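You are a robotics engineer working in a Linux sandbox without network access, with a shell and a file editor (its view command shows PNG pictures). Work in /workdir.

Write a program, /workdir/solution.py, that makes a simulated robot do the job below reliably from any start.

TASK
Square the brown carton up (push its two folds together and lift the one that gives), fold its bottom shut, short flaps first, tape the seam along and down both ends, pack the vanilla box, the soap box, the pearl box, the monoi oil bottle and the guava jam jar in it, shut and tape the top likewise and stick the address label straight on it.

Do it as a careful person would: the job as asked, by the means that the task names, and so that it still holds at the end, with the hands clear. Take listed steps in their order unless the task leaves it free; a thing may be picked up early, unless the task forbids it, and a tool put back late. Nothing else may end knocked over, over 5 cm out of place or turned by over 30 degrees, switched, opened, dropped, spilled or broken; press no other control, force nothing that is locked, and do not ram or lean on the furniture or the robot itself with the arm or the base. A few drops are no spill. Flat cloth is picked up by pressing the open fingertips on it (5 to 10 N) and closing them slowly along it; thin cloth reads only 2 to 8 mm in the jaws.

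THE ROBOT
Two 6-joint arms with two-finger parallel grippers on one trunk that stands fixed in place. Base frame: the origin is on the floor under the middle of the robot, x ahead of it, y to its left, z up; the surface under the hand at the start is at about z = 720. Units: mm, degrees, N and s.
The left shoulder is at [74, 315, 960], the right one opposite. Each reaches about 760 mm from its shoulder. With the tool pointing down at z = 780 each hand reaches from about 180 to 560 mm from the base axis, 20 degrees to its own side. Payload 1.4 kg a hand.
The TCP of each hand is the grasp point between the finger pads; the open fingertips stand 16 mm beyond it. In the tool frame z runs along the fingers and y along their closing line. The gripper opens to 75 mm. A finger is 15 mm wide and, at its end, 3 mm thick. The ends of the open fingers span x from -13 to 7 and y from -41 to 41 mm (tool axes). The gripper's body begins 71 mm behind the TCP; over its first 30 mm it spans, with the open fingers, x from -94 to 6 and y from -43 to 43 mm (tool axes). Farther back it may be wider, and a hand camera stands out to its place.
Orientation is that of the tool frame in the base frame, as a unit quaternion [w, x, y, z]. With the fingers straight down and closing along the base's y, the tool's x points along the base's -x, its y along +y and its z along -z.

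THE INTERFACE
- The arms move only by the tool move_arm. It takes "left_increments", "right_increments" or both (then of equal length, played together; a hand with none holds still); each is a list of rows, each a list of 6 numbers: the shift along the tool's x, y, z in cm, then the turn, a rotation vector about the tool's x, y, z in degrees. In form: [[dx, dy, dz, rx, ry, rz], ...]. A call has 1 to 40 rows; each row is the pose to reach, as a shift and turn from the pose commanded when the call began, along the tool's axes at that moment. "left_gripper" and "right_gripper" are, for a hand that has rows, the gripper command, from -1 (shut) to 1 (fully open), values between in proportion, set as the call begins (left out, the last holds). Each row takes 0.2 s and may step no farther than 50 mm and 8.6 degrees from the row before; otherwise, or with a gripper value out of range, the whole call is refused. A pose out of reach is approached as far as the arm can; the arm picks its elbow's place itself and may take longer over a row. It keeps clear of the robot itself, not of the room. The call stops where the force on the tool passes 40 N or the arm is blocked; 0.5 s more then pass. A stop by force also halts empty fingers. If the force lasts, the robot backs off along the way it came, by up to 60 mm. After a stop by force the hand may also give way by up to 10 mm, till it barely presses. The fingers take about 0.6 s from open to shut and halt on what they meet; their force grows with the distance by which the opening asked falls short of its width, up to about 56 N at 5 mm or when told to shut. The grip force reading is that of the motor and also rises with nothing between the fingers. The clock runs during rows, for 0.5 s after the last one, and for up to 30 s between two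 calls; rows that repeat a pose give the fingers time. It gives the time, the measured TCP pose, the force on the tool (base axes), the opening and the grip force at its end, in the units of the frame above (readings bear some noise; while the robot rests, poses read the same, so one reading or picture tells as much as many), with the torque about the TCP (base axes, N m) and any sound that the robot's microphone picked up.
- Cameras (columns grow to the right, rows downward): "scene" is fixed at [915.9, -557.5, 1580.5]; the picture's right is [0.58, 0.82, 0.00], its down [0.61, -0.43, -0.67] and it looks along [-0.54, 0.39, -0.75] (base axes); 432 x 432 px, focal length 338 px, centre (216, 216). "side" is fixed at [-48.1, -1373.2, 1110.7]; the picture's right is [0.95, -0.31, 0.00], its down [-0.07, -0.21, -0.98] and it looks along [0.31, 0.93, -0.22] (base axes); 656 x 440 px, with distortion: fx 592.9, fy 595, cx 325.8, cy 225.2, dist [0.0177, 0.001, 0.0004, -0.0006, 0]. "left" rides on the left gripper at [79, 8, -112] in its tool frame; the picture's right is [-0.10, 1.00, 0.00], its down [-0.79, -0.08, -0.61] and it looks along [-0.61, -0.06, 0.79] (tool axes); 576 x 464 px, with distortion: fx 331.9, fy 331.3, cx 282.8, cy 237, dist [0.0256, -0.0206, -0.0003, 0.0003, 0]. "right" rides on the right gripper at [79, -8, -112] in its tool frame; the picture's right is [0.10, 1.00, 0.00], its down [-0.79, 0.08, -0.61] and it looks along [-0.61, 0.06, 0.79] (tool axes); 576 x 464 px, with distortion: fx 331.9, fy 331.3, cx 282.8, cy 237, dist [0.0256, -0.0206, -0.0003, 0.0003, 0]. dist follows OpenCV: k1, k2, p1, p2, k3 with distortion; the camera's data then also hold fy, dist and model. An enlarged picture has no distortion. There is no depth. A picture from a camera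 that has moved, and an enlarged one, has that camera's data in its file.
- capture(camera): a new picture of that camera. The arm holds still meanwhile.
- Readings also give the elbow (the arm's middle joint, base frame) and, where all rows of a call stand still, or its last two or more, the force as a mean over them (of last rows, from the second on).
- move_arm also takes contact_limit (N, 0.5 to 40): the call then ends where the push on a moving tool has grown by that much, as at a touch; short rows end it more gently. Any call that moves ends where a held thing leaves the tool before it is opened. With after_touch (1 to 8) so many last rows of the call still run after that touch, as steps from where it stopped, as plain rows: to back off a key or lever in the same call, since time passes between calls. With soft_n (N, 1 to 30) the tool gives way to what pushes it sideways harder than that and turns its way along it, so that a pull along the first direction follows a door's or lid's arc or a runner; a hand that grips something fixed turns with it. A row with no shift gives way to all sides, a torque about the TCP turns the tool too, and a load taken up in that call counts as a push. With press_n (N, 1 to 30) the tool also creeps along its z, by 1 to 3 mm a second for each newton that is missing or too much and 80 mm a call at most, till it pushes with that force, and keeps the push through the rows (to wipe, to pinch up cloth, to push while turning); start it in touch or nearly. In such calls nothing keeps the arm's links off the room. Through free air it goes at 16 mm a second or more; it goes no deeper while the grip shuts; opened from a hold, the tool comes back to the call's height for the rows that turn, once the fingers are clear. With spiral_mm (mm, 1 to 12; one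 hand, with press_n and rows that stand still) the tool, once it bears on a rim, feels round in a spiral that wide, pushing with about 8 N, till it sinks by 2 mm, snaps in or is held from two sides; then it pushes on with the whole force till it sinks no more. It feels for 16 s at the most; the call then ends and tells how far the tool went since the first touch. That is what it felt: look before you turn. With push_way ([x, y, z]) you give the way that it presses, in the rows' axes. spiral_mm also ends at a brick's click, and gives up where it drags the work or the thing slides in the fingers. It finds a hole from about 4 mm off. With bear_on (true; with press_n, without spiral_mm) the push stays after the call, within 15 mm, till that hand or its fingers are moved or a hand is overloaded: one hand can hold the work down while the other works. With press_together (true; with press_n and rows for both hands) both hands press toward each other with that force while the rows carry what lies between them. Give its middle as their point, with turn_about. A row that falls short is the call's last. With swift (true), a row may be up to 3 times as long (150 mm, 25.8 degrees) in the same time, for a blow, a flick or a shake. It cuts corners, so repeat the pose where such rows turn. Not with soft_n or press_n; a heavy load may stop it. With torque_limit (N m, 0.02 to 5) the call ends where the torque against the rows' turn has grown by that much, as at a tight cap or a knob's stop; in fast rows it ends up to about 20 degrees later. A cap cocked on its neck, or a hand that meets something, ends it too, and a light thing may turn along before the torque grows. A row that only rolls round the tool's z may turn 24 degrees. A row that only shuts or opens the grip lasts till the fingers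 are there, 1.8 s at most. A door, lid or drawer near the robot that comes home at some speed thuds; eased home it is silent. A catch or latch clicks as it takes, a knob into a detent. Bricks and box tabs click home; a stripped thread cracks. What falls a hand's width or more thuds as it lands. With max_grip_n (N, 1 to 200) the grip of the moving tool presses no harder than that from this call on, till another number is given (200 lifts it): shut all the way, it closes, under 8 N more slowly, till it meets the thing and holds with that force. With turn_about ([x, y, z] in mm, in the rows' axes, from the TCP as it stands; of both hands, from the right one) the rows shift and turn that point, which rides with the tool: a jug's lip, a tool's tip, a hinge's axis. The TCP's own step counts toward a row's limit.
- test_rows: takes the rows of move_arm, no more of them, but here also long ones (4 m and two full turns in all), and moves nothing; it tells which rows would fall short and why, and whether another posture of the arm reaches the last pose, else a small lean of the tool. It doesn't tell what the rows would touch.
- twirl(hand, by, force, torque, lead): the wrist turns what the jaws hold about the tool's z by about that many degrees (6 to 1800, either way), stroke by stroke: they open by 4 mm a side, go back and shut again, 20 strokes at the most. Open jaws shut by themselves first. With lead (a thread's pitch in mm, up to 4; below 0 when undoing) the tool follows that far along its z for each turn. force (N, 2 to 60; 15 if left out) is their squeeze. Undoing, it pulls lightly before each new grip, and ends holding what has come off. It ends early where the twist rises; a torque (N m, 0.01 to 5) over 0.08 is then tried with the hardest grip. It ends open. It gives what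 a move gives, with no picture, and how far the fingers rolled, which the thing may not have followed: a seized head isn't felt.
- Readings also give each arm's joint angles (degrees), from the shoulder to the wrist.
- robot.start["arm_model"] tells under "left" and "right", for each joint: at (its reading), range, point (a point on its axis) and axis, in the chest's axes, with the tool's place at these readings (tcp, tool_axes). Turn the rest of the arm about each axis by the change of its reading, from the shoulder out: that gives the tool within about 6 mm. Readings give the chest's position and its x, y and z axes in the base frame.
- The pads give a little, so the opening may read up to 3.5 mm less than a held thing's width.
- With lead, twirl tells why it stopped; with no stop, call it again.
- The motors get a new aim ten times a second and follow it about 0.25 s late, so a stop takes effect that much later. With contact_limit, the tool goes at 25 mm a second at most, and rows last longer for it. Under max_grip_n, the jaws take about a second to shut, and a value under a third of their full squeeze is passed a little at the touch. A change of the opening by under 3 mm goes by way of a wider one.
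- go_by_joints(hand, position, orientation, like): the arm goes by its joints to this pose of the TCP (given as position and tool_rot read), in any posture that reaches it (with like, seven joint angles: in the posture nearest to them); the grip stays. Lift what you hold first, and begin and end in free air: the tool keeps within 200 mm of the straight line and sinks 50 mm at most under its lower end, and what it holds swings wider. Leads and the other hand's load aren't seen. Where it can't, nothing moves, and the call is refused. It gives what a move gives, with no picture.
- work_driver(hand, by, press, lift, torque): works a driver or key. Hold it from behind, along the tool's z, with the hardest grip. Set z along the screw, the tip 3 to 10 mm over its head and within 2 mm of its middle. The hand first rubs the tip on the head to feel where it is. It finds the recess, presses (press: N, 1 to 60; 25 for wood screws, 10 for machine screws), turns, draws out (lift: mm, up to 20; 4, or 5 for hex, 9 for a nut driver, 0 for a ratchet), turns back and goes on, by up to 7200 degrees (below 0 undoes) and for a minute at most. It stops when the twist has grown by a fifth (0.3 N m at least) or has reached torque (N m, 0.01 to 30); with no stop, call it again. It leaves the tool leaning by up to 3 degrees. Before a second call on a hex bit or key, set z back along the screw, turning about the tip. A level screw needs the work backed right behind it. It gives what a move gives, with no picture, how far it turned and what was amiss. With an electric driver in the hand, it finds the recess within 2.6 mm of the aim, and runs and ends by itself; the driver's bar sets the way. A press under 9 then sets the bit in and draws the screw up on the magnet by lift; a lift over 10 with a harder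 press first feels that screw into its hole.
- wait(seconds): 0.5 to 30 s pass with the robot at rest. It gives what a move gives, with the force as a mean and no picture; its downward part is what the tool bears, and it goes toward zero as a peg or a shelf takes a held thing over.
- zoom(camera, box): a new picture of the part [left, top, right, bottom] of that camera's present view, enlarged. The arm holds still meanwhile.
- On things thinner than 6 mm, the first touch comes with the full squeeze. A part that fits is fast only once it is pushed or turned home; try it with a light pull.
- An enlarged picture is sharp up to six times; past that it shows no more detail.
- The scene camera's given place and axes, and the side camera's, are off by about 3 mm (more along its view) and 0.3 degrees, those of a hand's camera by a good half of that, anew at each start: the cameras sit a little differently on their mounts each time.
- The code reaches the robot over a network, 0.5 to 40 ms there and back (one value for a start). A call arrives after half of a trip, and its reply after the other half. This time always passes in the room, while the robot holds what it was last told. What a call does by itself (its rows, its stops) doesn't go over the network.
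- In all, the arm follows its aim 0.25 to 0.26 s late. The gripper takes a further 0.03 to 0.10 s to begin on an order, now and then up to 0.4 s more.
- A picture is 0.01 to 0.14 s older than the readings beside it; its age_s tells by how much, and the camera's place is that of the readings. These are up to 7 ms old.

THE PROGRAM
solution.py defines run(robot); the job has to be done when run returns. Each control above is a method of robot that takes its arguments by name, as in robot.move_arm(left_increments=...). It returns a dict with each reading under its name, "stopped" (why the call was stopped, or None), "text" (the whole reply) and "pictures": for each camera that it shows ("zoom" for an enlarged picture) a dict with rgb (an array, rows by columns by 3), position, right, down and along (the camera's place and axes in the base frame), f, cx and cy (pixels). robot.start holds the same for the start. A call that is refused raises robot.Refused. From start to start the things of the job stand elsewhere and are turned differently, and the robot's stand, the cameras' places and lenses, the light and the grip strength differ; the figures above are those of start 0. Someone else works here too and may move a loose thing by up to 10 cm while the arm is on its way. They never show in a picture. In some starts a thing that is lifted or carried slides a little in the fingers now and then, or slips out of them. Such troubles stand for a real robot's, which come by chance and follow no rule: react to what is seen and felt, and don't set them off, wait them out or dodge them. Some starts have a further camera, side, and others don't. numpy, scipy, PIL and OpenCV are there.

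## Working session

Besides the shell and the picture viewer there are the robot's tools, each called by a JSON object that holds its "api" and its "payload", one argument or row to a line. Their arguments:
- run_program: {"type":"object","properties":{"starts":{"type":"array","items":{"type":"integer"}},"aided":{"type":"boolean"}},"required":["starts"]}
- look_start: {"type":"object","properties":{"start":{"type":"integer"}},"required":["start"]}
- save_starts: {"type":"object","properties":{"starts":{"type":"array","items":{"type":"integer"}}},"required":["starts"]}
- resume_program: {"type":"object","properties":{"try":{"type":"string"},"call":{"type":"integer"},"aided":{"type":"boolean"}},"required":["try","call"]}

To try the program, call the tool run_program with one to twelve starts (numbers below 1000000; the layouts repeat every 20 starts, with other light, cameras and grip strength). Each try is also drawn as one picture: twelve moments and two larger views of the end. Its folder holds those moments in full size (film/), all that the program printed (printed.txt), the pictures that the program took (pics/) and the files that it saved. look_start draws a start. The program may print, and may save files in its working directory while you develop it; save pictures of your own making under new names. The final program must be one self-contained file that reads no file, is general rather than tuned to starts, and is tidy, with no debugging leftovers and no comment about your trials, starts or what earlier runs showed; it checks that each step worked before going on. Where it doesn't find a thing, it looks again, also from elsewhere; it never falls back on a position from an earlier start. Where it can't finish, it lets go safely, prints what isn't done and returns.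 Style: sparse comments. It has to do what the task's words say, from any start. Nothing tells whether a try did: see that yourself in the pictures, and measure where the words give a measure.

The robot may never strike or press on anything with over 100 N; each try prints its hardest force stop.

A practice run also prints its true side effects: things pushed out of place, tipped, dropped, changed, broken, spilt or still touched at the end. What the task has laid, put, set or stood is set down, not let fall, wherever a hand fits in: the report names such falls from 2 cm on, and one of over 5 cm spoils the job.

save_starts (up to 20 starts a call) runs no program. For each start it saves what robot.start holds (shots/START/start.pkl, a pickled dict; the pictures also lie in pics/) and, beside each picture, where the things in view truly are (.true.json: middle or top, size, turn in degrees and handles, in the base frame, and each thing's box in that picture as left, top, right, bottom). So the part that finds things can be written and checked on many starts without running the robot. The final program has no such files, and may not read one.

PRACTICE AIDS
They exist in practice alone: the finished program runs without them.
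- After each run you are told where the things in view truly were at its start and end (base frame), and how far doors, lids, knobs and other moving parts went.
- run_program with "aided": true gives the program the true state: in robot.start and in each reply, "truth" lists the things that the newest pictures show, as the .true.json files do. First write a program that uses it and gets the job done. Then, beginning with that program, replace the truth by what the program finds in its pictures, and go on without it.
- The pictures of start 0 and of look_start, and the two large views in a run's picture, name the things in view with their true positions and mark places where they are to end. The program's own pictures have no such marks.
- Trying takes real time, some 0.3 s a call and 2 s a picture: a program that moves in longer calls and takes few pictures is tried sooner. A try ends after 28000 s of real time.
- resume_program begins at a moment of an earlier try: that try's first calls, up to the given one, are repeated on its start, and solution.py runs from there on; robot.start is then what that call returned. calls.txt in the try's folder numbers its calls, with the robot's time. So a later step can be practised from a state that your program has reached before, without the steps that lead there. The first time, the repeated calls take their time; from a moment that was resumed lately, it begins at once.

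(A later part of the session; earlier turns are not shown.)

```bash
cd /workdir && cat src/core.py src/body.py src/motion.py
```

```text
"""Squares, folds, tapes, packs, closes and labels a carton with two soft arms."""
import itertools
import re

import cv2
import numpy as np
from scipy.ndimage import gaussian_filter1d, map_coordinates
from scipy.spatial.transform import Rotation

X, Y, Z = np.eye(3)
TABLE = 720.0
SIGN = {"left": 1.0, "right": -1.0}
OTHER = {"left": "right", "right": "left"}


class Trouble(Exception):
    pass


class Slipped(Trouble):
    pass


# Geometry. A pose is (point, axes); most functions also take stacks of them.

def vec(*a):
    return np.array(a, float)


def unit(v):
    return v / (np.linalg.norm(v, axis=-1, keepdims=True) + 1e-12)


def wrap(degrees, period=360):
    return (degrees + period / 2) % period - period / 2


def heading(v):
    return np.degrees(np.arctan2(v[1], v[0]))


def spin(k, degrees):
    a = np.radians(degrees)
    i, j = (k + 1) % 3, (k + 2) % 3
    R = np.zeros(np.shape(a) + (3, 3))
    R[..., k, k] = 1
    R[..., i, i] = R[..., j, j] = np.cos(a)
    R[..., j, i] = np.sin(a)
    R[..., i, j] = -R[..., j, i]
    return R


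def rx(degrees):
    return spin(0, degrees)


def ry(degrees):
    return spin(1, degrees)


def rz(degrees):
    return spin(2, degrees)


def rotvec(R):
    return np.degrees(Rotation.from_matrix(R).as_rotvec())


def from_rotvec(v):
    return Rotation.from_rotvec(np.radians(v)).as_matrix()


def down(yaw=0.0, pitch=0.0):
    """Fingers down, then pitched forward and turned about the vertical."""
    return rz(yaw) @ ry(180 - pitch)


def leaning(way, lean):
    """The turn that swings fingers which point down toward the heading way."""
    return rz(way) @ ry(-lean) @ rz(-way)


TIP = vec(-3, 0, 16)


def tip(p, R, at=TIP):
    """The pose that puts this point of the tool at p."""
    return p - R @ at, R


def touching(p, R, normal):
    """The pose in which the shut fingertips touch, at p, a face with this normal."""
    return tip(p, R, TIP - vec(10, 3, 0) * np.tanh(6 * normal @ R))


def shifted(pose, by):
    return pose[0] + by, pose[1]


def backed(pose, by):
    return pose[0] - by * pose[1][:, 2], pose[1]


def relative(pose, other):
    """The other pose, in the axes of the first."""
    return pose[1].T @ (other[0] - pose[0]), pose[1].T @ other[1]


def carrying(hold, p, R, at=0 * X):
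    """The pose of the tool that gives a held thing the axes R and puts its point at on p."""
    return tip(p, R @ hold[1].T, hold[0] + hold[1] @ at)


def between(a, b, u):
    return a[0] + (b[0] - a[0]) * u, from_rotvec(rotvec(b[1] @ a[1].T) * u) @ a[1]


def apart(a, b):
    return np.linalg.norm(a[0] - b[0]), np.linalg.norm(rotvec(b[1] @ a[1].T))


def stack(poses):
    return np.array([p for p, _ in poses]), np.array([R for _, R in poses])


def pose_of(reply, side):
    w, x, y, z = reply[side + "_tool_rot"]
    return np.array(reply[side + "_position"], float), Rotation.from_quat([x, y, z, w]).as_matrix()


# The arms

LIMITS = np.array([[-148, 173], [-88, 118], [2, 175], [-88, 88], [2, 178], [-118, 118]], float)
WRIST = vec(44, 0, 166.3)
MOUNT = np.array([[0, 0, 1], [0, 1, 0], [-1, 0, 0]], float)


def base(side):
    return vec(60, 300 * SIGN[side], 960)


def joints(side, p, R):
    """Joint angles for a TCP pose, and how much farther the arm could stretch."""
    s = SIGN[side]
    w = p - R @ WRIST - base(side)
    yaw = np.degrees(np.arctan2(w[..., 1], w[..., 0]))
    Ra = rz(-yaw) @ R
    swing = np.degrees(np.arcsin(np.clip(Ra[..., 1, 2], -1, 1)))
    pitch = wrap(np.degrees(np.arctan2(-Ra[..., 2, 2], Ra[..., 0, 2])) - 90) + 90
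    Rw = rz(-swing) @ ry(-pitch) @ Ra
    roll = np.degrees(np.arctan2(Rw[..., 2, 1], Rw[..., 1, 1]))
    r = np.hypot(w[..., 0], w[..., 1]) - 20 - 74 * np.cos(np.radians(pitch))
    h = w[..., 2] + 74 * np.sin(np.radians(pitch))
    a, b, d = 264.0, np.hypot(245, 60), np.hypot(r, h)
    spare = a + b - 1 - d
    d = np.clip(d, 20, a + b - 1e-6)
    shoulder = np.degrees(np.arctan2(r, h) - np.arccos(np.clip((a * a + d * d - b * b) / (2 * a * d), -1, 1)))
    elbow = 180 - np.degrees(np.arccos(np.clip((a * a + b * b - d * d) / (2 * a * b), -1, 1)) - np.arctan2(60, 245))
    q = np.stack([-s * yaw, shoulder, elbow, pitch - shoulder - elbow + 90, 90 + s * swing, -s * roll], -1)
    return q, spare


def forward(side, q):
    """TCP pose at these joint angles, and the points along the arm."""
    s = SIGN[side]
    R = rz(-s * q[..., 0])
    points = [base(side) + R @ vec(20, 0, 0)]
    for angle, link in ((q[..., 1], vec(0, 0, 264)), (q[..., 2] - 90, vec(245, 0, 60)), (q[..., 3], vec(74, 0, 0))):
        R = R @ ry(angle)
        points.append(points[-1] + R @ link)
    R = R @ rz(s * (q[..., 4] - 90)) @ rx(-s * q[..., 5]) @ MOUNT
    return points[-1] + R @ WRIST, R, points


def jacobian(side, q):
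    """Columns: shift (mm) and turn (degrees) of the TCP for one degree of each joint."""
    s = SIGN[side]
    p, R, pts = forward(side, q)
    bend = rz(-s * q[0]) @ Y
    axes = np.array([-s * Z, bend, bend, bend, s * np.cross(unit(pts[3] - pts[2]), bend), -s * R[:, 2]])
    origins = np.array([base(side), pts[0], pts[1], pts[2], pts[3], pts[3]])
    return np.hstack([np.cross(axes, p - origins) * np.pi / 180, axes]).T


# Shapes for keeping clear: balls (x, y, z, radius) for the robot, blocks (centre, axes, half size) for the rest

def beads(a, b, r, r2=None):
    r2 = r if r2 is None else r2
    n = int(np.linalg.norm(np.subtract(b, a)) / (0.55 * (r + r2))) + 2
    return np.linspace(np.r_[a, r], np.r_[b, r2], n)


PALM = np.vstack([beads((x, -29, -85), (x, 29, -85), 15) for x in (-80, -55, -30, -8)]
                 + [beads((-44, 0, -115), (-44, 0, -170), 31), beads((10, 0, -92), (70, 0, -115), 9), [[85, 0, -122, 21]]])
FINGER = np.vstack([beads((3, 2, 12), (-3, 14, -58), 4, 13), beads((-10, 2, 12), (-50, 8, -35), 4, 9),
                    beads((-50, 8, -35), (-85, 14, -58), 9, 13), beads((-15, 6, -15), (-40, 14, -58), 7, 13)])


def hand_balls(width):
    finger = FINGER + [0, width / 2, 0, 0]
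    return np.vstack([PALM, finger, finger * [1, -1, 1, 1]])


def placed(balls, p, R):
    centres = np.einsum("...ij,nj->...ni", R, balls[:, :3]) + p[..., None, :]
    return np.concatenate([centres, np.broadcast_to(balls[:, 3:], centres.shape[:-1] + (1,))], -1)


def link_balls(side, q):
    _, _, (shoulder, elbow, wrist, swivel) = forward(side, q)
    bend = rz(-SIGN[side] * q[..., 0]) @ Y
    knee = elbow + rz(-SIGN[side] * q[..., 0]) @ ry(q[..., 1] + q[..., 2] - 90) @ Z * 60
    motor = swivel + 62 * np.cross(unit(swivel - wrist), bend)
    rods = []
    for a, b, r, n in ((shoulder, elbow, 48, 6), (knee, wrist, 44, 7), (wrist, motor, 38, 4), (swivel, motor, 36, 2)):
        centres = a[..., None, :] + np.linspace(0, 1, n)[:, None] * (b - a)[..., None, :]
        rods.append(np.concatenate([centres, np.full(centres.shape[:-1] + (1,), r)], -1))
    return np.concatenate(rods, -2)


def gap(a, b):
    """The least gap between two sets of balls, for each pose of a stack."""
    p, q = a[..., :3], b[..., :3]
    square = (p * p).sum(-1)[..., :, None] + (q * q).sum(-1)[..., None, :] - 2 * p @ np.swapaxes(q, -1, -2)
    return (np.sqrt(np.maximum(square, 0)) - a[..., :, None, 3] - b[..., None, :, 3]).min((-1, -2))


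def block_gap(balls, blocks):
    """The least gap between balls and blocks, for each pose of a stack."""
    centre, R, half = (np.array(part) for part in zip(*blocks))
    points = balls[..., :3].reshape(-1, 3)
    x, y, z = (abs(points @ R[:, :, k].T - (centre * R[:, :, k]).sum(1)) - half[:, k] for k in range(3))
    d = np.sqrt(sum(np.maximum(v, 0) ** 2 for v in (x, y, z))) + np.minimum(np.maximum(np.maximum(x, y), z), 0)
    return (d.min(1).reshape(balls.shape[:-1]) - balls[..., 3]).min(-1)


CORNERS = np.array(list(itertools.product((-1, 1), repeat=3)), float)


def corners(block):
    centre, R, half = block
    return centre + (CORNERS * half) @ R.T


def block_balls(block, r):
    """Balls that fill a block."""
    centre, R, half = block
    r = min(r, half.min())
    grid = np.array(list(itertools.product(*(np.linspace(r - h, h - r, int(1.4 * (h - r) / r + 1.9)) for h in half))))
    return np.column_stack([centre + grid @ R.T, np.full(len(grid), r * 1.15)])


# Moving

FRICTION = vec(0.18, 0.55, 0.58, 0.55, 0.55, 0.3)
STIFFNESS = vec(80, 80, 80, 10, 10, 10) * np.pi / 180
BACKLASH = 0.08
NOTHING = np.zeros((0, 4))


def each(value, side):
    return value[side] if isinstance(value, dict) else value


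def true_pose(side, q, lag, cal):
    """cal: six joint offsets, the shift and tilt of the arm's base, and the shift and turn of the camera on its mount."""
    p, R, _ = forward(side, q + cal[:6] - BACKLASH * lag)
    tilt = rx(cal[9]) @ ry(cal[10])
    return (p - base(side)) @ tilt.T + base(side) + cal[6:9], tilt @ R


class Arm:
    """One arm: its calibration, what it was last told and where it truly is."""

    def __init__(self, side, reply):
        self.side = side
        self.cal = np.zeros(17)
        self.lag = np.zeros(6)
        self.bias = np.zeros(6)
        self.load = self.push = self.hold = None
        self.held, self.gripped, self.unsure = NOTHING, 0.0, False
        self.read(reply)
        self.told = pose_of(reply, side)
        self.aim = self.pose

    def read(self, reply):
        self.q = joints(self.side, *pose_of(reply, self.side))[0]
        self.angles = list(reply[self.side + "_joint angles"])
        self.width = reply[self.side + "_gripper_width"]
        self.force = np.array(reply[self.side + "_wrist_force"])

    @property
    def pose(self):
        return true_pose(self.side, self.q, self.lag, self.cal)

    def joints(self, p, R):
        tilt = rx(self.cal[9]) @ ry(self.cal[10])
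        q, spare = joints(self.side, (p - base(self.side) - self.cal[6:9]) @ tilt + base(self.side), tilt.T @ R)
        return q - self.cal[:6], spare

    def motor(self, p, R):
        return self.joints(p, R)[0]

    def margin(self, p, R):
        """The least distance from a limit, in degrees; negative out of reach."""
        q, spare = self.joints(p, R)
        return np.minimum(spare / 2, np.minimum(q - LIMITS[:, 0], LIMITS[:, 1] - q).min(-1))

    def balls(self, pose=None, width=None, held=NOTHING):
        p, R = pose or self.pose
        hand = np.vstack([hand_balls(self.width if width is None else width), self.held, held])
        return np.concatenate([link_balls(self.side, joints(self.side, p, R)[0]), placed(hand, p, R)], -2)

    def give(self, q, R):
        """How far the soft joints must be led to bear the load and to push; each is (force, point of the tool)."""
        J, lead = jacobian(self.side, q), np.zeros(6)
        for force, point in filter(None, (self.load, self.push)):
            lead += (J[:3].T @ force * 180 / np.pi + J[3:].T @ np.cross(R @ point, force)) / 1000 / STIFFNESS
        return lead

    def order(self, p, R):
        q = self.motor(p, R)
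        self.lag = np.clip(self.lag + (q - self.motor(*self.aim)) / 0.2, -1, 1)
        self.aim = (p, R)
        q = q + (FRICTION + BACKLASH) * self.lag + self.bias + self.give(q, R)
        return forward(self.side, np.clip(q, LIMITS[:, 0] + 0.3, LIMITS[:, 1] - 0.3))[:2]


class Mover:
    """Moves the arms to true poses and keeps them clear of what is known to stand about."""

    def __init__(self, robot):
        self.robot = robot
        self.arm = {side: Arm(side, robot.start) for side in SIGN}
        self.left, self.right = self.arm["left"], self.arm["right"]
        self.blocks = {"robot": [(vec(10, 0, 870), np.eye(3), vec(140, 450, 22)), (vec(0, 0, 1200), np.eye(3), vec(40, 40, 400))]}
        self.heard = []
        self.dice = np.random.default_rng(0)

    def take(self, reply):
        for arm in self.arm.values():
            arm.read(reply)
        self.heard += re.findall(r"heard: *(.*)", reply["text"])
        return reply

    def wait(self, seconds):
        self.take(self.robot.wait(seconds=seconds))

    def send(self, orders, grip, options):
        """Plays commanded poses; False if the robot stopped short of their end."""
        poses = {side: [self.arm[side].told] + list(path) for side, path in orders.items()}
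        fine = {side: [] for side in poses}
        for k in range(len(next(iter(orders.values())))):
            n = int(np.ceil(max(max(d / 48, a / 8.3, 1) for d, a in (apart(p[k], p[k + 1]) for p in poses.values()))))
            for side, p in poses.items():
                fine[side] += [between(p[k], p[k + 1], (i + 1) / n) for i in range(n)]
        for first in range(0, len(next(iter(fine.values()))), 40):
            args = dict(options)
            for side, path in fine.items():
                arm = self.arm[side]
                p0, R0 = arm.told
                args[side + "_increments"] = [np.r_[R0.T @ (p - p0) / 10, rotvec(R0.T @ R)].tolist() for p, R in path[first:first + 40]]
                arm.told = path[first:first + 40][-1]
                if side in grip:
                    args[side + "_gripper"] = float(np.clip(grip[side] / 37.5 - 1, -1, 1))
            reply = self.take(self.robot.move_arm(**args))
            short = {side: float(mm) for side, mm in re.findall(r"(left|right) hand out of reach.*?short by ([\d.]+) mm", reply["text"])}
            lost = [side for side in SIGN if reply["stopped"] or short.get(side, 0) > 10]
            for side in short:
                self.arm[side].unsure = True
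            for arm in (self.arm[side] for side in lost):
                arm.told = pose_of(reply, arm.side)
                if arm.side not in fine and arm.push:
                    self.send({arm.side: [arm.order(*arm.aim)]}, {}, {})
                elif "held thing left" not in (reply["stopped"] or ""):
                    arm.aim, arm.bias = arm.pose, np.zeros(6)
            for arm in (self.arm[side] for side in fine):
                if len(arm.held) and arm.width < arm.gripped - 6:
                    arm.aim = arm.pose
                    raise Slipped("a thing has slipped out of the %s hand" % arm.side)
            if "held thing left" in (reply["stopped"] or ""):
                row = re.search(r"in row (\d+)", reply["text"])
                done = first + (int(row.group(1)) - 1 if row else 0)
                return self.send({side: path[min(done, len(path) - 1):] for side, path in fine.items()}, grip, options)
            if lost:
                return False
        return True

    def resume_track(self, arm):
        """After a row that fell short, only a move by the joints tells what the arm is commanded to."""
        pose = forward(arm.side, arm.q)[:2]
        x, y, z, w = Rotation.from_matrix(pose[1]).as_quat()
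        try:
            self.take(self.robot.go_by_joints(hand=arm.side, position=pose[0].tolist(), orientation=[w, x, y, z], like=arm.angles))
            arm.told, arm.aim, arm.unsure = pose, arm.pose, False
        except self.robot.Refused:
            pass

    def move(self, left=None, right=None, speed=150, turn=35, grip=None, hold=0, **options):
        """Takes the tools through their waypoints, in step with each other."""
        paths = {side: [self.arm[side].aim] + (path if isinstance(path, list) else [path])
                 for side, path in (("left", left), ("right", right)) if path is not None}
        longest = max(map(len, paths.values()))
        paths = {side: path + path[-1:] * (longest - len(path)) for side, path in paths.items()}
        times = np.cumsum([0] + [max(max(d / speed, a / turn, 1e-4) for d, a in (apart(p[k], p[k + 1]) for p in paths.values()))
                                 for k in range(longest - 1)])
        orders = {side: [] for side in paths}
        for t in np.linspace(0, times[-1], int(np.ceil(times[-1] / 0.2)) + 1)[1:]:
            k = min(np.searchsorted(times, t - 1e-9), longest - 1) - 1
            for side, path in paths.items():
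                orders[side].append(self.arm[side].order(*between(path[k], path[k + 1], (t - times[k]) / (times[k + 1] - times[k]))))
        return self.send({side: rows + rows[-1:] * hold for side, rows in orders.items()}, grip or {}, options)

    def go(self, side, path, width=None, **options):
        return self.move(**{side: path}, grip=None if width is None else {side: width}, **options)

    def grip(self, side, width, force=200):
        self.send({side: [self.arm[side].told] * 4}, {side: width}, {"max_grip_n": force})
        self.arm[side].gripped = self.arm[side].width
        return self.arm[side].width

    def settle(self, *sides, tol=1.5):
        """Takes out what is left between the aim and the pose reached; for free air only."""
        for _ in range(2):
            todo = {}
            for side in sides:
                arm = self.arm[side]
                d, a = apart(arm.pose, arm.aim)
                if d > tol or a > tol / 2:
                    miss = arm.motor(*arm.aim) + BACKLASH * arm.lag - arm.q
                    arm.bias = np.clip(arm.bias + miss, -6, 6)
                    arm.lag = np.where(abs(miss) > 0.1, np.sign(miss), arm.lag)
                    todo[side] = arm.aim
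            if todo:
                self.move(**todo)

    def relax(self, *sides):
        for side in sides or SIGN:
            self.arm[side].push = None

    def clearance(self, balls, skip=(), also=()):
        """An arm's gap to the table and to the things about, for each pose; the upper arm is left out."""
        balls = balls[..., 6:, :]
        body = balls[..., :13 + len(PALM), :] if "table" in skip else balls
        return np.minimum((body[..., 2] - body[..., 3]).min(-1) - TABLE, self.distance(balls, skip, also))

    def distance(self, balls, skip=(), also=()):
        return block_gap(balls, [block for name, blocks in self.blocks.items() if name not in skip for block in blocks] + list(also))

    def room(self, paths, width=0, skip=("carton", "table"), alone=False, also=(), held=NOTHING):
        """How well the poses suit, in mm: the least of reach, clearance and the gap between the arms."""
        poses = {side: stack(path) for side, path in paths.items()}
        least = min(2.5 * self.arm[side].margin(*pose).min() for side, pose in poses.items())
        if least < -10:
            return least - 30
        balls = {side: self.arm[side].balls(pose, each(width, side), held if side == list(paths)[-1] else NOTHING) for side, pose in poses.items()}
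        for some in balls.values():
            least = min(least, self.clearance(some, skip, also).min())
        if not alone:
            pair = [balls[side] if side in balls else self.arm[side].balls() for side in SIGN]
            least = min(least, gap(*pair).min() - 30)
        return least

    def choose(self, score, *ranges, enough=12, cost=None):
        """The best of all combinations, and its room: room counts up to enough, less the cost.

        A score may yield several rooms, the quick ones first; the least counts. Options early in their ranges cost less.
        """
        cost = cost or (lambda *option: 0.4 * sum(list(values).index(value) for values, value in zip(ranges, option)))
        best, chosen = -np.inf, None
        for option in sorted(itertools.product(*ranges), key=lambda option: cost(*option)):
            price, room = cost(*option), np.inf
            if enough - price <= best:
                break
            rooms = score(*option)
            for part in [rooms] if np.isscalar(rooms) else rooms:
                room = min(room, part)
                if room - price <= best:
                    break
            else:
                best, chosen = min(room, enough) - price, (option, room)
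        return chosen

    def way(self, side, goal, width, skip):
        """Poses of a free way to the goal, straight in the joints between up to two turning points."""
        arm, other = self.arm[side], self.arm[OTHER[side]].balls()
        a, b = joints(side, *arm.aim)[0], joints(side, *goal)[0]

        def sample(vias, n=7):
            nodes = np.vstack([a, vias, b])
            return np.vstack([np.linspace(nodes[k], nodes[k + 1], n + 1)[1:] for k in range(3)])

        def cost(vias):
            q = np.vstack([a, sample(vias)])
            p, R, _ = forward(side, q)
            balls = arm.balls((p, R), width)
            free = np.minimum(self.clearance(balls, skip), gap(balls[:, ::2], other[::2]) - 35)
            steps = np.linalg.norm(np.diff(p, axis=0), axis=1) + 1.5 * np.linalg.norm(np.diff(q, axis=0), axis=1)
            run = np.r_[0, np.cumsum(steps)]
            need = np.minimum(32, np.minimum(free[0] + 0.15 * run, free[-1] + 0.15 * (run[-1] - run)))
            short = np.maximum(need - free, 0).max() + np.maximum(3 - arm.margin(p, R)[1:-1], 0).max()
            return 40 * short + run[-1] + 3 * max(steps.max() - 90, 0), short

        def raised(pose, up):
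            lean = leaning(heading(pose[0] - base(side)), up / 8)
            return joints(side, pose[0] + up * Z, lean @ pose[1])[0]

        best = np.array([a + (b - a) / 3, b + (a - b) / 3])
        value, short = cost(best)
        if short > 1:
            tries = [np.array([raised(arm.aim, u), raised(goal, v)]) for u in (10, 70, 140, 220) for v in (10, 70, 140, 220)]
            for k in range(240):
                if k >= len(tries) and short < 1 and k > 40:
                    break
                vias = tries[k] if k < len(tries) else best + self.dice.normal(size=(2, 6)) * self.dice.choice([4, 10, 22])
                vias = np.clip(vias, LIMITS[:, 0] + 6, LIMITS[:, 1] - 12)
                found = cost(vias)
                if found[0] < value:
                    best, (value, short) = vias, found
        return list(zip(*forward(side, sample(best))[:2]))[:-1] + [goal]

    def travel(self, side, goal, width=None, skip=(), speed=230, turn=45):
        arm = self.arm[side]
        arm.push, arm.bias = None, np.zeros(6)
        for _ in range(3):
            if arm.unsure:
                self.resume_track(arm)
            path = self.way(side, goal, max(arm.width, width or 0), skip)
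            if self.go(side, path, width, speed=speed, turn=turn):
                return
            self.go(side, shifted(arm.aim, vec(-15, 25 * SIGN[side], 25)))
        raise Trouble("the %s arm found no free way" % side)

    def arrive(self, goals, width=None):
        """Brings one hand or both to their goals, with the other arm out of the way."""
        def clear(side):
            return gap(self.arm[side].balls(goals[side], each(width, side)), self.arm[OTHER[side]].balls())

        order = sorted(goals, key=clear, reverse=True)
        if clear(order[0]) < 90 and not self.arm[OTHER[order[0]]].push:
            self.home(OTHER[order[0]])
        for side in order:
            self.travel(side, goals[side], each(width, side))

    def home(self, *sides):
        for side in sorted(sides or SIGN, key=lambda s: -self.arm[s].aim[0][1] * SIGN[s]):
            goal = vec(235, 480 * SIGN[side], 1010), down(-25 * SIGN[side], 10)
            if apart(self.arm[side].aim, goal)[0] > 20:
                self.travel(side, goal)
```

```bash
cd /workdir && cat src/see.py src/carton.py src/eyes.py
```

```text
# Seeing

def band(x, low, high, soft):
    return np.clip(np.minimum(x - low, high - x) / soft + 0.5, 0, 1)


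COLOURS = {  # hue, saturation, value
    "table": ((95, 195), (0.11, 0.7), (0.1, 0.85)),
    "card": ((19, 49), (0.25, 0.8), (0.1, 0.93)),
    "tape": ((12, 36), (0.58, 2), (0.15, 2)),
    "blue": ((203, 238), (0.42, 2), (0.16, 2)),
    "pink": ((290, 372), (0.1, 0.65), (0.3, 2)),
    "yellow": ((38, 68), (0.35, 2), (0.3, 2)),
    "gold": ((26, 66), (0.3, 2), (0.15, 2)),
    "warm": ((340, 430), (0.4, 2), (0.08, 2)),
    "red": ((345, 378), (0.55, 2), (0.14, 2)),
    "white": ((-99, 999), (-1, 0.24), (0.6, 2)),
    "dark": ((-99, 999), (-1, 2), (-1, 0.2)),
}


class View:
    """A picture without distortion, with its camera's place and a mask of what the robot hides."""

    def __init__(self, picture, name):
        self.name = name
        self.rgb = np.ascontiguousarray(picture["rgb"][..., :3])
        self.f = vec(picture["f"], picture.get("fy", picture["f"]))
        self.c = vec(picture["cx"], picture["cy"]) - 0.5
        if picture.get("dist") is not None:
            K = np.array([[self.f[0], 0, self.c[0]], [0, self.f[1], self.c[1]], [0, 0, 1]])
            self.rgb = cv2.undistort(self.rgb, K, np.array(picture["dist"], float))
        self.p = np.array(picture["position"], float)
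        self.R = Rotation.from_matrix(np.column_stack([picture[k] for k in ("right", "down", "along")])).as_matrix()
        self.size = vec(*self.rgb.shape[1::-1])
        self.clear = np.zeros(self.rgb.shape[:2], np.uint8)
        self.clear[4:-4, 4:-4] = 1
        self.maps = {}

    def project(self, points, pose=None):
        p, R = pose or (self.p, self.R)
        d = (points - p) @ R
        return d[..., :2] / np.maximum(d[..., 2:], 1) * self.f + self.c

    def ray(self, uv):
        return unit(np.concatenate([(uv - self.c) / self.f, np.ones_like(uv[..., :1])], -1) @ self.R.T)

    def on_level(self, uv, z):
        ray = self.ray(np.asarray(uv, float))
        return self.p + ray * (z - self.p[2]) / np.minimum(ray[..., 2:], -0.02)

    def scale(self, point):
        """Pixels to the millimetre."""
        return self.f[0] / max((point - self.p) @ self.R[:, 2], 1)

    def outline(self, points):
        return cv2.convexHull(np.int32(np.clip(self.project(points), -3000, 3000)))

    def hide(self, points, rim=0):
        if ((points - self.p) @ self.R[:, 2]).max() > 5:
            cv2.fillConvexPoly(self.clear, self.outline(points), 0)
            if rim:
                cv2.polylines(self.clear, [self.outline(points)], True, 0, 2 * rim)

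    def hide_balls(self, balls):
        depth = (balls[:, :3] - self.p) @ self.R[:, 2]
        for uv, r, d in zip(self.project(balls[:, :3]), balls[:, 3] + 9, depth):
            if d > r and abs(uv).max() < 3000:
                cv2.circle(self.clear, (int(uv[0]), int(uv[1])), int(1.1 * self.f[0] * r / d), 0, -1)

    def colour(self, name):
        return colour(cv2.GaussianBlur(self.rgb, (0, 0), 0.8), name)

    def soft(self, name, blur):
        """A blurred map of a colour, and beside it the mask."""
        if (name, blur) not in self.maps:
            self.maps[name, blur] = np.dstack([cv2.GaussianBlur(self.colour(name), (0, 0), blur), np.float32(self.clear)])
        return self.maps[name, blur]

    def at(self, image, points):
        uv = np.rint(self.project(points)).astype(int)
        return image[np.clip(uv[..., 1], 0, len(image) - 1), np.clip(uv[..., 0], 0, image.shape[1] - 1)]


def colour(rgb, name):
    if name == "other":
        return 1 - colour(rgb, "table")
    h, s, v = np.moveaxis(cv2.cvtColor(np.float32(rgb) / 255, cv2.COLOR_RGB2HSV), -1, 0)
    hue, saturation, value = COLOURS[name]
    h = np.where(h + 360 < hue[1] + 10, h + 360, h) if 360 < hue[1] < 500 else h
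    return band(h, *hue, 8) * band(s, *saturation, 0.08) * band(v, *value, 0.06)


def climb(score, centre, span, step, rounds=4):
    """The best place on a grid, then on finer grids about it. score takes rows of parameters."""
    centre, step = np.array(centre, float), np.array(step, float)
    counts = np.ceil(np.divide(span, step))
    for _ in range(rounds):
        grid = centre + np.array(list(itertools.product(*(np.arange(-n, n + 1) for n in counts)))) * step
        values = np.concatenate([score(grid[k:k + 2000]) for k in range(0, len(grid), 2000)])
        centre = grid[values > values.max() - 0.002].mean(0) if counts.max() <= 2 else grid[values.argmax()]
        counts, step = np.minimum(counts, 2), step / 2
    return centre, values.max()


def stood(points, places):
    """Points of a thing, for rows of x, y and turn."""
    return np.einsum("nij,mj->nmi", rz(places[:, 2]), points) + (places * [1, 1, 0])[:, None]


def cast(blocks, origin, rays):
    """Distance along each ray to the first block, and the normal there."""
    centre, R, half = (np.array(part) for part in zip(*blocks))
    o = np.einsum("bi,bij->bj", origin - centre, R)
    d = np.einsum("ni,bij->nbj", rays, R) + 1e-9
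    near, far = (-np.sign(d) * half - o) / d, (np.sign(d) * half - o) / d
    t = np.where((near.max(-1) < far.min(-1)) & (near.max(-1) > 0), near.max(-1), 1e5)
    rows, first = np.arange(len(rays)), t.argmin(1)
    face = near[rows, first].argmax(-1)
    return t[rows, first], R[first, :, face] * -np.sign(d[rows, first, face])[:, None]


class Edges:
    """Points on the edges of some blocks that a view shows, and where the picture has them."""

    def __init__(self, view, blocks, only=None, spacing=11):
        self.view = view
        index, local, along, outward = [], [], [], []
        for n, (centre, R, half) in enumerate(blocks):
            eye = (view.p - centre) @ R
            for k, si, sj in itertools.product(range(3), (-1, 1), (-1, 1)) if only is None or n in only else ():
                i, j = (k + 1) % 3, (k + 2) % 3
                if half[k] > 10 and (si * eye[i] > half[i]) != (sj * eye[j] > half[j]):
                    points = np.zeros((int(2 * half[k] / spacing), 3))
                    points[:, i], points[:, j], points[:, k] = si * half[i], sj * half[j], np.linspace(6 - half[k], half[k] - 6, len(points))
                    local.append(points)
                    index += [n] * len(points)
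                    along += [R[:, k]] * len(points)
                    outward += [si * R[:, i] + sj * R[:, j]] * len(points)
        self.index, self.local, along = np.array(index), np.vstack(local), np.array(along)
        points = self.points(blocks)
        distance = np.linalg.norm(points - view.p, axis=1)
        out = unit(np.cross(along, points - view.p))
        out *= np.sign((out * outward).sum(1))[:, None]
        rays = [unit(points + k * out - view.p) for k in (-5, 0.4, 5)]
        (t0, n0), (t1, _), (t2, n2) = (cast(blocks, view.p, r) for r in rays)
        outer = (t2 > 1e4) & (t1 > 1e4)
        crease = (t0 < 1e4) & (t2 < 1e4) & (((n0 * n2).sum(1) < 0.8) | (abs(((rays[2] * t2[:, None] - rays[0] * t0[:, None]) * n0).sum(1)) > 7))
        uv = view.project(points)
        tangent = view.project(points + along) - uv
        normal = unit(np.column_stack([-tangent[:, 1], tangent[:, 0]]))
        normal *= np.sign(((view.project(points + out) - uv) * normal).sum(1))[:, None]
        keep = (t1 > distance - 4) & (outer | crease) & (view.at(view.clear, points) > 0) & ((points - view.p) @ view.R[:, 2] > 40)
        self.index, self.local, self.uv, self.normal, self.outer = (a[keep] for a in (self.index, self.local, uv, normal, outer))
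        self.step = np.linalg.norm(tangent[keep], axis=1)

    def points(self, blocks):
        centre, R = stack([block[:2] for block in blocks])
        return centre[self.index] + np.einsum("nij,nj->ni", R[self.index], self.local)

    def match(self, reach):
        """Looks along each normal for the step from cardboard to something else, or between two faces."""
        self.weight = self.found = self.offset = np.zeros(len(self.uv))
        if not len(self.uv):
            return self
        s = np.arange(-int(reach) - 5, int(reach) + 6, dtype=float)
        line = self.uv[:, None] + s[:, None] * self.normal[:, None]
        beside = (self.normal[:, ::-1] * [1, -1] * self.step[:, None])[:, None]
        rgb = np.mean([cv2.remap(self.view.rgb, np.float32(line + k * beside), None, cv2.INTER_LINEAR) for k in (-4, -2, 0, 2, 4)], 0)
        clear = cv2.remap(self.view.clear, np.float32(line), None, cv2.INTER_NEAREST)
        slope = np.linalg.norm(gaussian_filter1d(rgb, 0.9, axis=1, order=1), axis=2)[:, 4:-4]
        contrast = slope / (gaussian_filter1d(rgb.max(2), 2, axis=1)[:, 4:-4] + 25)
        card = colour(rgb, "card")
        inside, outside = (card[:, :-8] + card[:, 2:-6]) / 2, (card[:, 8:] + card[:, 6:-2]) / 2
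        kind = np.where(self.outer[:, None], inside * (1 - 0.85 * outside), 0.5 * np.maximum(inside, outside) * (reach < 8))
        peak = (slope >= np.roll(slope, 1, 1)) & (slope > np.roll(slope, -1, 1))
        strength = (contrast ** 2 / (contrast ** 2 + 0.04 ** 2) * kind * peak * clear[:, :-8] * clear[:, 8:])[:, 1:-1]
        rows, k = np.arange(len(strength)), (strength * np.exp(-(s[5:-5] / reach) ** 2)).argmax(1)
        a, b, c = (slope[rows, k + i] for i in range(3))
        self.offset = s[k + 5] + np.clip(0.5 * (a - c) / (a - 2 * b + c - 1e-9), -0.5, 0.5)
        self.weight = strength[rows, k]
        self.found = (self.uv * self.normal).sum(1) + self.offset
        return self

    def miss(self, blocks, pose=None):
        return (self.view.project(self.points(blocks), pose) * self.normal).sum(1) - self.found

    def hits(self, within):
        return (self.weight > 0.15) & (abs(self.offset) < within)


def solve(miss, weight, x, origin, spread, soft, rounds=3):
    """Robust least squares with a prior; gives the parameters and their information matrix."""
    x = np.array(x, float)
    for _ in range(rounds):
        r = miss(x)
        J = np.column_stack([(miss(x + 0.02 * e) - r) / 0.02 for e in np.eye(len(x))])
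        w = weight / (soft ** 2 + r ** 2)
        H = J.T @ (w[:, None] * J)
        x -= np.linalg.solve(H + np.diag(spread ** -2.0), J.T @ (w * r) + (x - origin) / spread ** 2)
    return x, H


def nudged(pose, by):
    return pose[0] + by[:3], from_rotvec(by[3:]) @ pose[1]


def difference(a, b):
    return np.r_[a[0] - b[0], rotvec(a[1] @ b[1].T)]


# The carton

LENGTH, WIDTH, HEIGHT, FLAP, CARD = 240.0, 170.0, 111.0, 85.5, 3.5
HALF_A, HALF_B, LID = 121.7, 87.0, 57.5
LYING = np.array([[0, 0, 1], [1, 0, 0], [0, 1, 0]], float)


class Carton:
    """Its place (x, y, turn), the way it stands, the angle of its walls and those of its flaps.

    Lying, the place is that of the wall on the table. Standing, the turn is that of the seam. The walls are
    numbered right, far, left, near; flaps[0] are at the upper (or far) end, flaps[1] at the other.
    """

    def __init__(self, place, stance="lying", walls=2.0):
        self.place, self.stance, self.walls = np.array(place, float), stance, walls
        self.flaps = np.zeros((2, 4))

    @property
    def yaw(self):
        return self.place[2]

    @property
    def centre(self):
        return vec(*self.place[:2], TABLE + {"lying": WIDTH / 2 + CARD, "legs": HEIGHT / 2 + FLAP, "upright": LID}[self.stance])

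    def at(self, a=0.0, b=0.0, c=0.0):
        return self.centre + rz(self.yaw) @ vec(a, b, c)

    def floor(self, a, b, height):
        return self.at(a, b, TABLE + height - self.centre[2])

    def top(self, a, b, height):
        return self.at(a, b, LID + height)

    def outward(self, k):
        return rz(self.yaw + 90 * (k - 1)) @ X

    def on_flap(self, k, angle, reach, along=0.0):
        """A point in an upper flap folded by this angle, so far from its crease, and its outer normal."""
        out, t = self.outward(k), np.radians(angle)
        half, high = (HALF_A, HEIGHT / 2 - CARD) if k % 2 else (HALF_B, HEIGHT / 2)
        point = self.centre + half * out + high * Z + reach * (np.cos(t) * Z - np.sin(t) * out) + along * np.cross(Z, out)
        return point, np.cos(t) * out + np.sin(t) * Z

    def facing(self, yaw):
        """The same standing carton, with its seam reckoned the way nearer to yaw."""
        half_turns = round((yaw - self.yaw) / 180)
        return self.moved(self.place + 180 * half_turns * Z, flaps=np.roll(self.flaps, 2 * half_turns, 1))

    def moved(self, place=None, **changes):
        twin = Carton(self.place if place is None else place, self.stance, self.walls)
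        twin.flaps = self.flaps.copy()
        twin.__dict__.update(changes)
        return twin

    def blocks(self):
        """The four walls, then the flaps of each end."""
        slant = rz(180 - self.walls) @ X * WIDTH
        ring = vec(-LENGTH / 2, -WIDTH / 2, 0) + np.array([0 * X, LENGTH * X, LENGTH * X + slant, slant])
        walls, flaps = [], ([], [])
        for k in range(4):
            edge = ring[(k + 1) % 4] - ring[k]
            R = rz(heading(edge))
            middle, half, high = ring[k] + edge / 2 - R[:, 1] * CARD / 2, np.linalg.norm(edge) / 2, HEIGHT / 2 - CARD * (k % 2)
            walls.append((middle, R, vec(half, CARD / 2, high)))
            for end, up in enumerate((1, -1)):
                Rf = R @ rx(-up * self.flaps[end, k])
                flaps[end].append((middle + up * (high * Z + Rf[:, 2] * FLAP / 2), Rf, vec(half - CARD, CARD / 2, FLAP / 2)))
        R = rz(self.yaw) @ (LYING if self.stance == "lying" else np.eye(3))
        return [(self.centre + R @ c, R @ Rb, half) for c, Rb, half in walls + flaps[0] + flaps[1]]

    def bulk(self, body=False):
        """One block round all of it, or round all but its upper flaps."""
        blocks = self.blocks()
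        points = np.vstack([corners(block) for block in (blocks[:4] + blocks[8:] if body else blocks)]) @ rz(self.yaw)
        return rz(self.yaw) @ (points.min(0) + points.max(0)) / 2, rz(self.yaw), np.ptp(points, axis=0) / 2


def rough_carton(views, carton, span):
    """The place at which the carton's panels best cover what has its colour, and its outline lies on the rim of that."""
    home = carton.moved((0, 0, 0))
    grid = np.array(list(itertools.product((-1, -0.35, 0.35, 1), (0,), (-1, 1))))
    points = np.vstack([c + (grid * (half - 5)) @ R.T for c, R, half in home.blocks()])
    hull = corners(home.bulk(carton.stance != "lying"))
    maps = [cv2.GaussianBlur((1.4 * v.colour("card") - 0.4 - 0.6 * v.colour("table")) * v.clear, (0, 0), 1.5) for v in views]
    reach = max(2, round(9 * views[0].scale(carton.centre)))

    def score(places):
        moved = stood(points, places)
        away = ((places - carton.place) / np.multiply(span, 2)) ** 2
        rim = contrast(views[0], "card", stood(hull, places), reach)[0]
        return np.mean([v.at(m, moved).mean(1) for v, m in zip(views, maps)], 0) + 1.5 * rim - 0.1 * away.sum(1)

    return carton.moved(climb(score, carton.place, span, (12, 12, 6), 3)[0])


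def support(views, carton, only=None, within=3.0):
    """How many edge points of these panels the pictures bear out, less those that they don't."""
    blocks, total = carton.blocks(), 0
    for view in views:
        pixels = np.clip(within * view.scale(carton.centre), 1.5, 7)
        edges = Edges(view, blocks, only, 16).match(pixels + 0.9)
        total += ((edges.weight * np.exp(-(edges.offset / pixels) ** 2) - np.where(edges.outer, 0.4, 0.15)) * np.where(edges.outer, 1, 1.6)).sum()
    return total


def scan_angles(views, carton):
    """Tries all angles of the walls of a lying carton, or of each upper flap of a standing one."""
    if carton.stance == "lying":
        return max((carton.moved(walls=angle) for angle in np.arange(2.0, 120, 4)), key=lambda c: support(views, c, within=6))
    for k in (0, 2, 1, 3):
        tries = [carton.moved() for _ in range(22 + 5 * (k % 2))]
        for n, twin in enumerate(tries):
            twin.flaps[0, k] = 5 * n - 15
        carton = max([carton] + tries, key=lambda c: support(views, c, range(4, 8), 5) + (c is carton))
    return carton


def fit_carton(views, carton, loose, reaches=(16, 9, 5, 3)):
    """Fits its place and its angles to the edges; loose is how far the walls, the upper and the lower flaps may be off.

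    Also gives the share of its outline that was found, and how uncertain its place is.
    """
    x = origin = np.r_[carton.place, carton.walls, carton.flaps.ravel()]
    spread = np.r_[20, 20, 8, loose[0], np.repeat(loose[1:], 4)]
    only = range(8) if carton.stance == "upright" else None

    def shape(x):
        return carton.moved(x[:3], walls=x[3], flaps=x[4:].reshape(2, 4))

    for reach in reaches:
        blocks = shape(x).blocks()
        edges = [Edges(v, blocks, only).match(max(2.5, reach * v.scale(carton.centre))) for v in views]
        unit_mm = [1 / max(v.scale(carton.centre), 0.6) for v in views]

        def miss(x):
            blocks = shape(x).blocks()
            return np.concatenate([e.miss(blocks) * mm for e, mm in zip(edges, unit_mm)])

        x, H = solve(miss, np.concatenate([e.weight for e in edges]), x, origin, spread, max(reach / 3, 1.2), 2)
    blocks = shape(x).blocks()
    edges = [Edges(v, blocks, only).match(5) for v in views]
    hits = np.concatenate([e.hits(max(2, 3.5 * e.view.scale(carton.centre)))[e.outer] for e in edges])
    doubt = np.sqrt(np.diag(np.linalg.inv(H + np.diag(spread ** -2.0)))[:3]) * [1, 1, 2]
    return shape(x), hits.sum() / max(len(hits), 1), doubt.max()


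# Cameras and calibration

HAND_SHAPES = (np.array([(7, 0, 16), (-13, 0, 16), (7, 3, 16), (-13, 3, 16), (7, 10, -20), (7, 0, -62), (7, 28, -62), (-60, 0, -35),
                         (-60, 14, -35), (-100, 0, -55), (-100, 28, -62)], float), corners((vec(-44, 0, -80), np.eye(3), vec(54, 46, 20))))
CAL_SPREAD = vec(0.5, 0.5, 0.5, 2.2, 0.9, 1.4, 12, 12, 12, 0.5, 0.7, 1.7, 1.7, 1.7, 0.2, 0.2, 0.2)


def camera_pose(side, q, lag, mount, cal):
    p, R = true_pose(side, q, lag, cal)
    return p + R @ (mount[0] + cal[11:14]), R @ from_rotvec(cal[14:]) @ mount[1]


class Looker(Mover):
    def __init__(self, robot):
        super().__init__(robot)
        self.scene = View(robot.start["pictures"]["scene"], "scene")
        self.scene_error = np.zeros(6)
        self.mount = {}
        for side in SIGN:
            view, (p, R) = View(robot.start["pictures"][side], side), pose_of(robot.start, side)
            self.mount[side] = R.T @ (view.p - p), R.T @ view.R

    def masked(self, view):
        for side, arm in self.arm.items():
            if side == view.name:
                p, R = arm.pose
                for shape in (HAND_SHAPES[0] + arm.width / 2 * Y, (HAND_SHAPES[0] + arm.width / 2 * Y) * [1, -1, 1], HAND_SHAPES[1]):
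                    view.hide(p + shape @ R.T, 9)
                view.hide_balls(placed(arm.held, p, R))
            else:
                view.hide_balls(arm.balls())
        return view

    def zoom(self, point, radius):
        """An enlarged picture of the scene camera, about that point."""
        whole = self.scene
        half = np.clip(radius * whole.scale(point), whole.size[1] / 12, whole.size[1] / 2) * whole.size / whole.size[1]
        middle = np.clip(whole.project(point), half, whole.size - half)
        box = [int(round(v)) for v in (*(middle - half), *(middle + half))]
        view = View(self.robot.zoom(camera="scene", box=box)["pictures"]["zoom"], "scene")
        view.p, view.R = nudged((view.p, view.R), self.scene_error)
        return self.masked(view)

    def shoot(self, side):
        arm = self.arm[side]
        view = View(self.robot.capture(camera=side)["pictures"][side], side)
        view.state = arm.q, arm.lag, self.mount[side]
        view.p, view.R = camera_pose(side, *view.state, arm.cal)
        return self.masked(view)

    def facing(self, side, point, R, distance):
        """The pose with these axes from which the hand's camera has the point just above the fingers."""
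        offset, axes = self.mount[side]
        return point - R @ (offset + distance * unit(axes @ vec(0, -0.3, 1))), R

    def lookout(self, side, point, distance, turn=0, pitch=5):
        way = heading(point - base(side)) + turn

        def pose(extra, lean, far):
            return self.facing(side, point, down(way + extra, pitch + lean), distance + far)

        def score(*option):
            return self.room({side: [pose(*option)]}, 75, (), True)

        return pose(*self.choose(score, (0, -20, 20, -40, 40, -65, 65), (0, -12, 12, 25, -25), (0, -40, 50, 100, 160), enough=45,
                                 cost=lambda extra, lean, far: 0.1 * abs(extra) + 0.2 * abs(lean) + 0.05 * abs(far))[0])

    def look(self, side, point, distance=300, turn=0, pitch=5):
        self.arrive({side: self.lookout(side, point, distance, turn, pitch)}, 75)
        return self.shoot(side)


def locate_camera(view, carton):
    """Puts the camera where the carton's edges say; gives the information on its pose, or None."""
    blocks, pose, x = carton.blocks(), (view.p, view.R), np.zeros(6)
    hand = view.name in SIGN
    for reach in (60, 40, 24, 14, 8, 4, 3, 3) if hand else (12, 6, 4, 3, 3):
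        edges = Edges(view, blocks, spacing=8).match(reach)
        if len(edges.uv) < 40:
            return None
        x, H = solve(lambda x: edges.miss(blocks, nudged(pose, x)), edges.weight, x, np.zeros(6),
                     vec(9, 9, 9, 3, 3, 3) / (1 if hand else 3), max(reach / 3, 1.0))
        view.p, view.R = nudged(pose, x)
    return H if edges.hits(1.5)[edges.outer].mean() > 0.5 else None


def calibrate(sightings, carton):
    """Fits both arms, the scene camera and the carton's place to where each picture of it was truly taken from."""
    noise = np.diag(vec(0.9, 0.9, 0.9, 0.17, 0.17, 0.17) ** 2)
    whiten = [np.linalg.cholesky(np.linalg.inv(np.linalg.inv(H + 1e-6 * np.eye(6)) + noise * (view.name in SIGN))).T
              for view, _, H in sightings]
    spread = np.r_[CAL_SPREAD, CAL_SPREAD, 3.5, 3.5, 3.5, 0.3, 0.3, 0.3, 30, 30, 5]
    rest = {side: joints(side, vec(350, 270 * s, 800), down())[0] for side, s in SIGN.items()}

    def miss(x):
        cal, turn, out = {"left": x[:17], "right": x[17:34]}, rz(x[42]), []
        for (view, given, _), W in zip(sightings, whiten):
            model = camera_pose(view.name, *view.state, cal[view.name]) if view.name in SIGN else nudged(given, x[34:40])
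            seen = carton.centre + vec(*x[40:42], 0) + turn @ (view.p - carton.centre), turn @ view.R
            out.append(W @ difference(model, seen))
        return np.concatenate(out + [(true_pose(side, q, 0, cal[side])[0] - forward(side, q)[0]) / 2 for side, q in rest.items()])

    x = np.zeros(43)
    for soft in (30, 8, 3):
        x, _ = solve(miss, np.full(len(miss(x)), soft ** 2), x, np.zeros(43), spread, soft, 2)
    return {"left": x[:17], "right": x[17:34]}, x[34:40], carton.moved(carton.place + x[40:])
```

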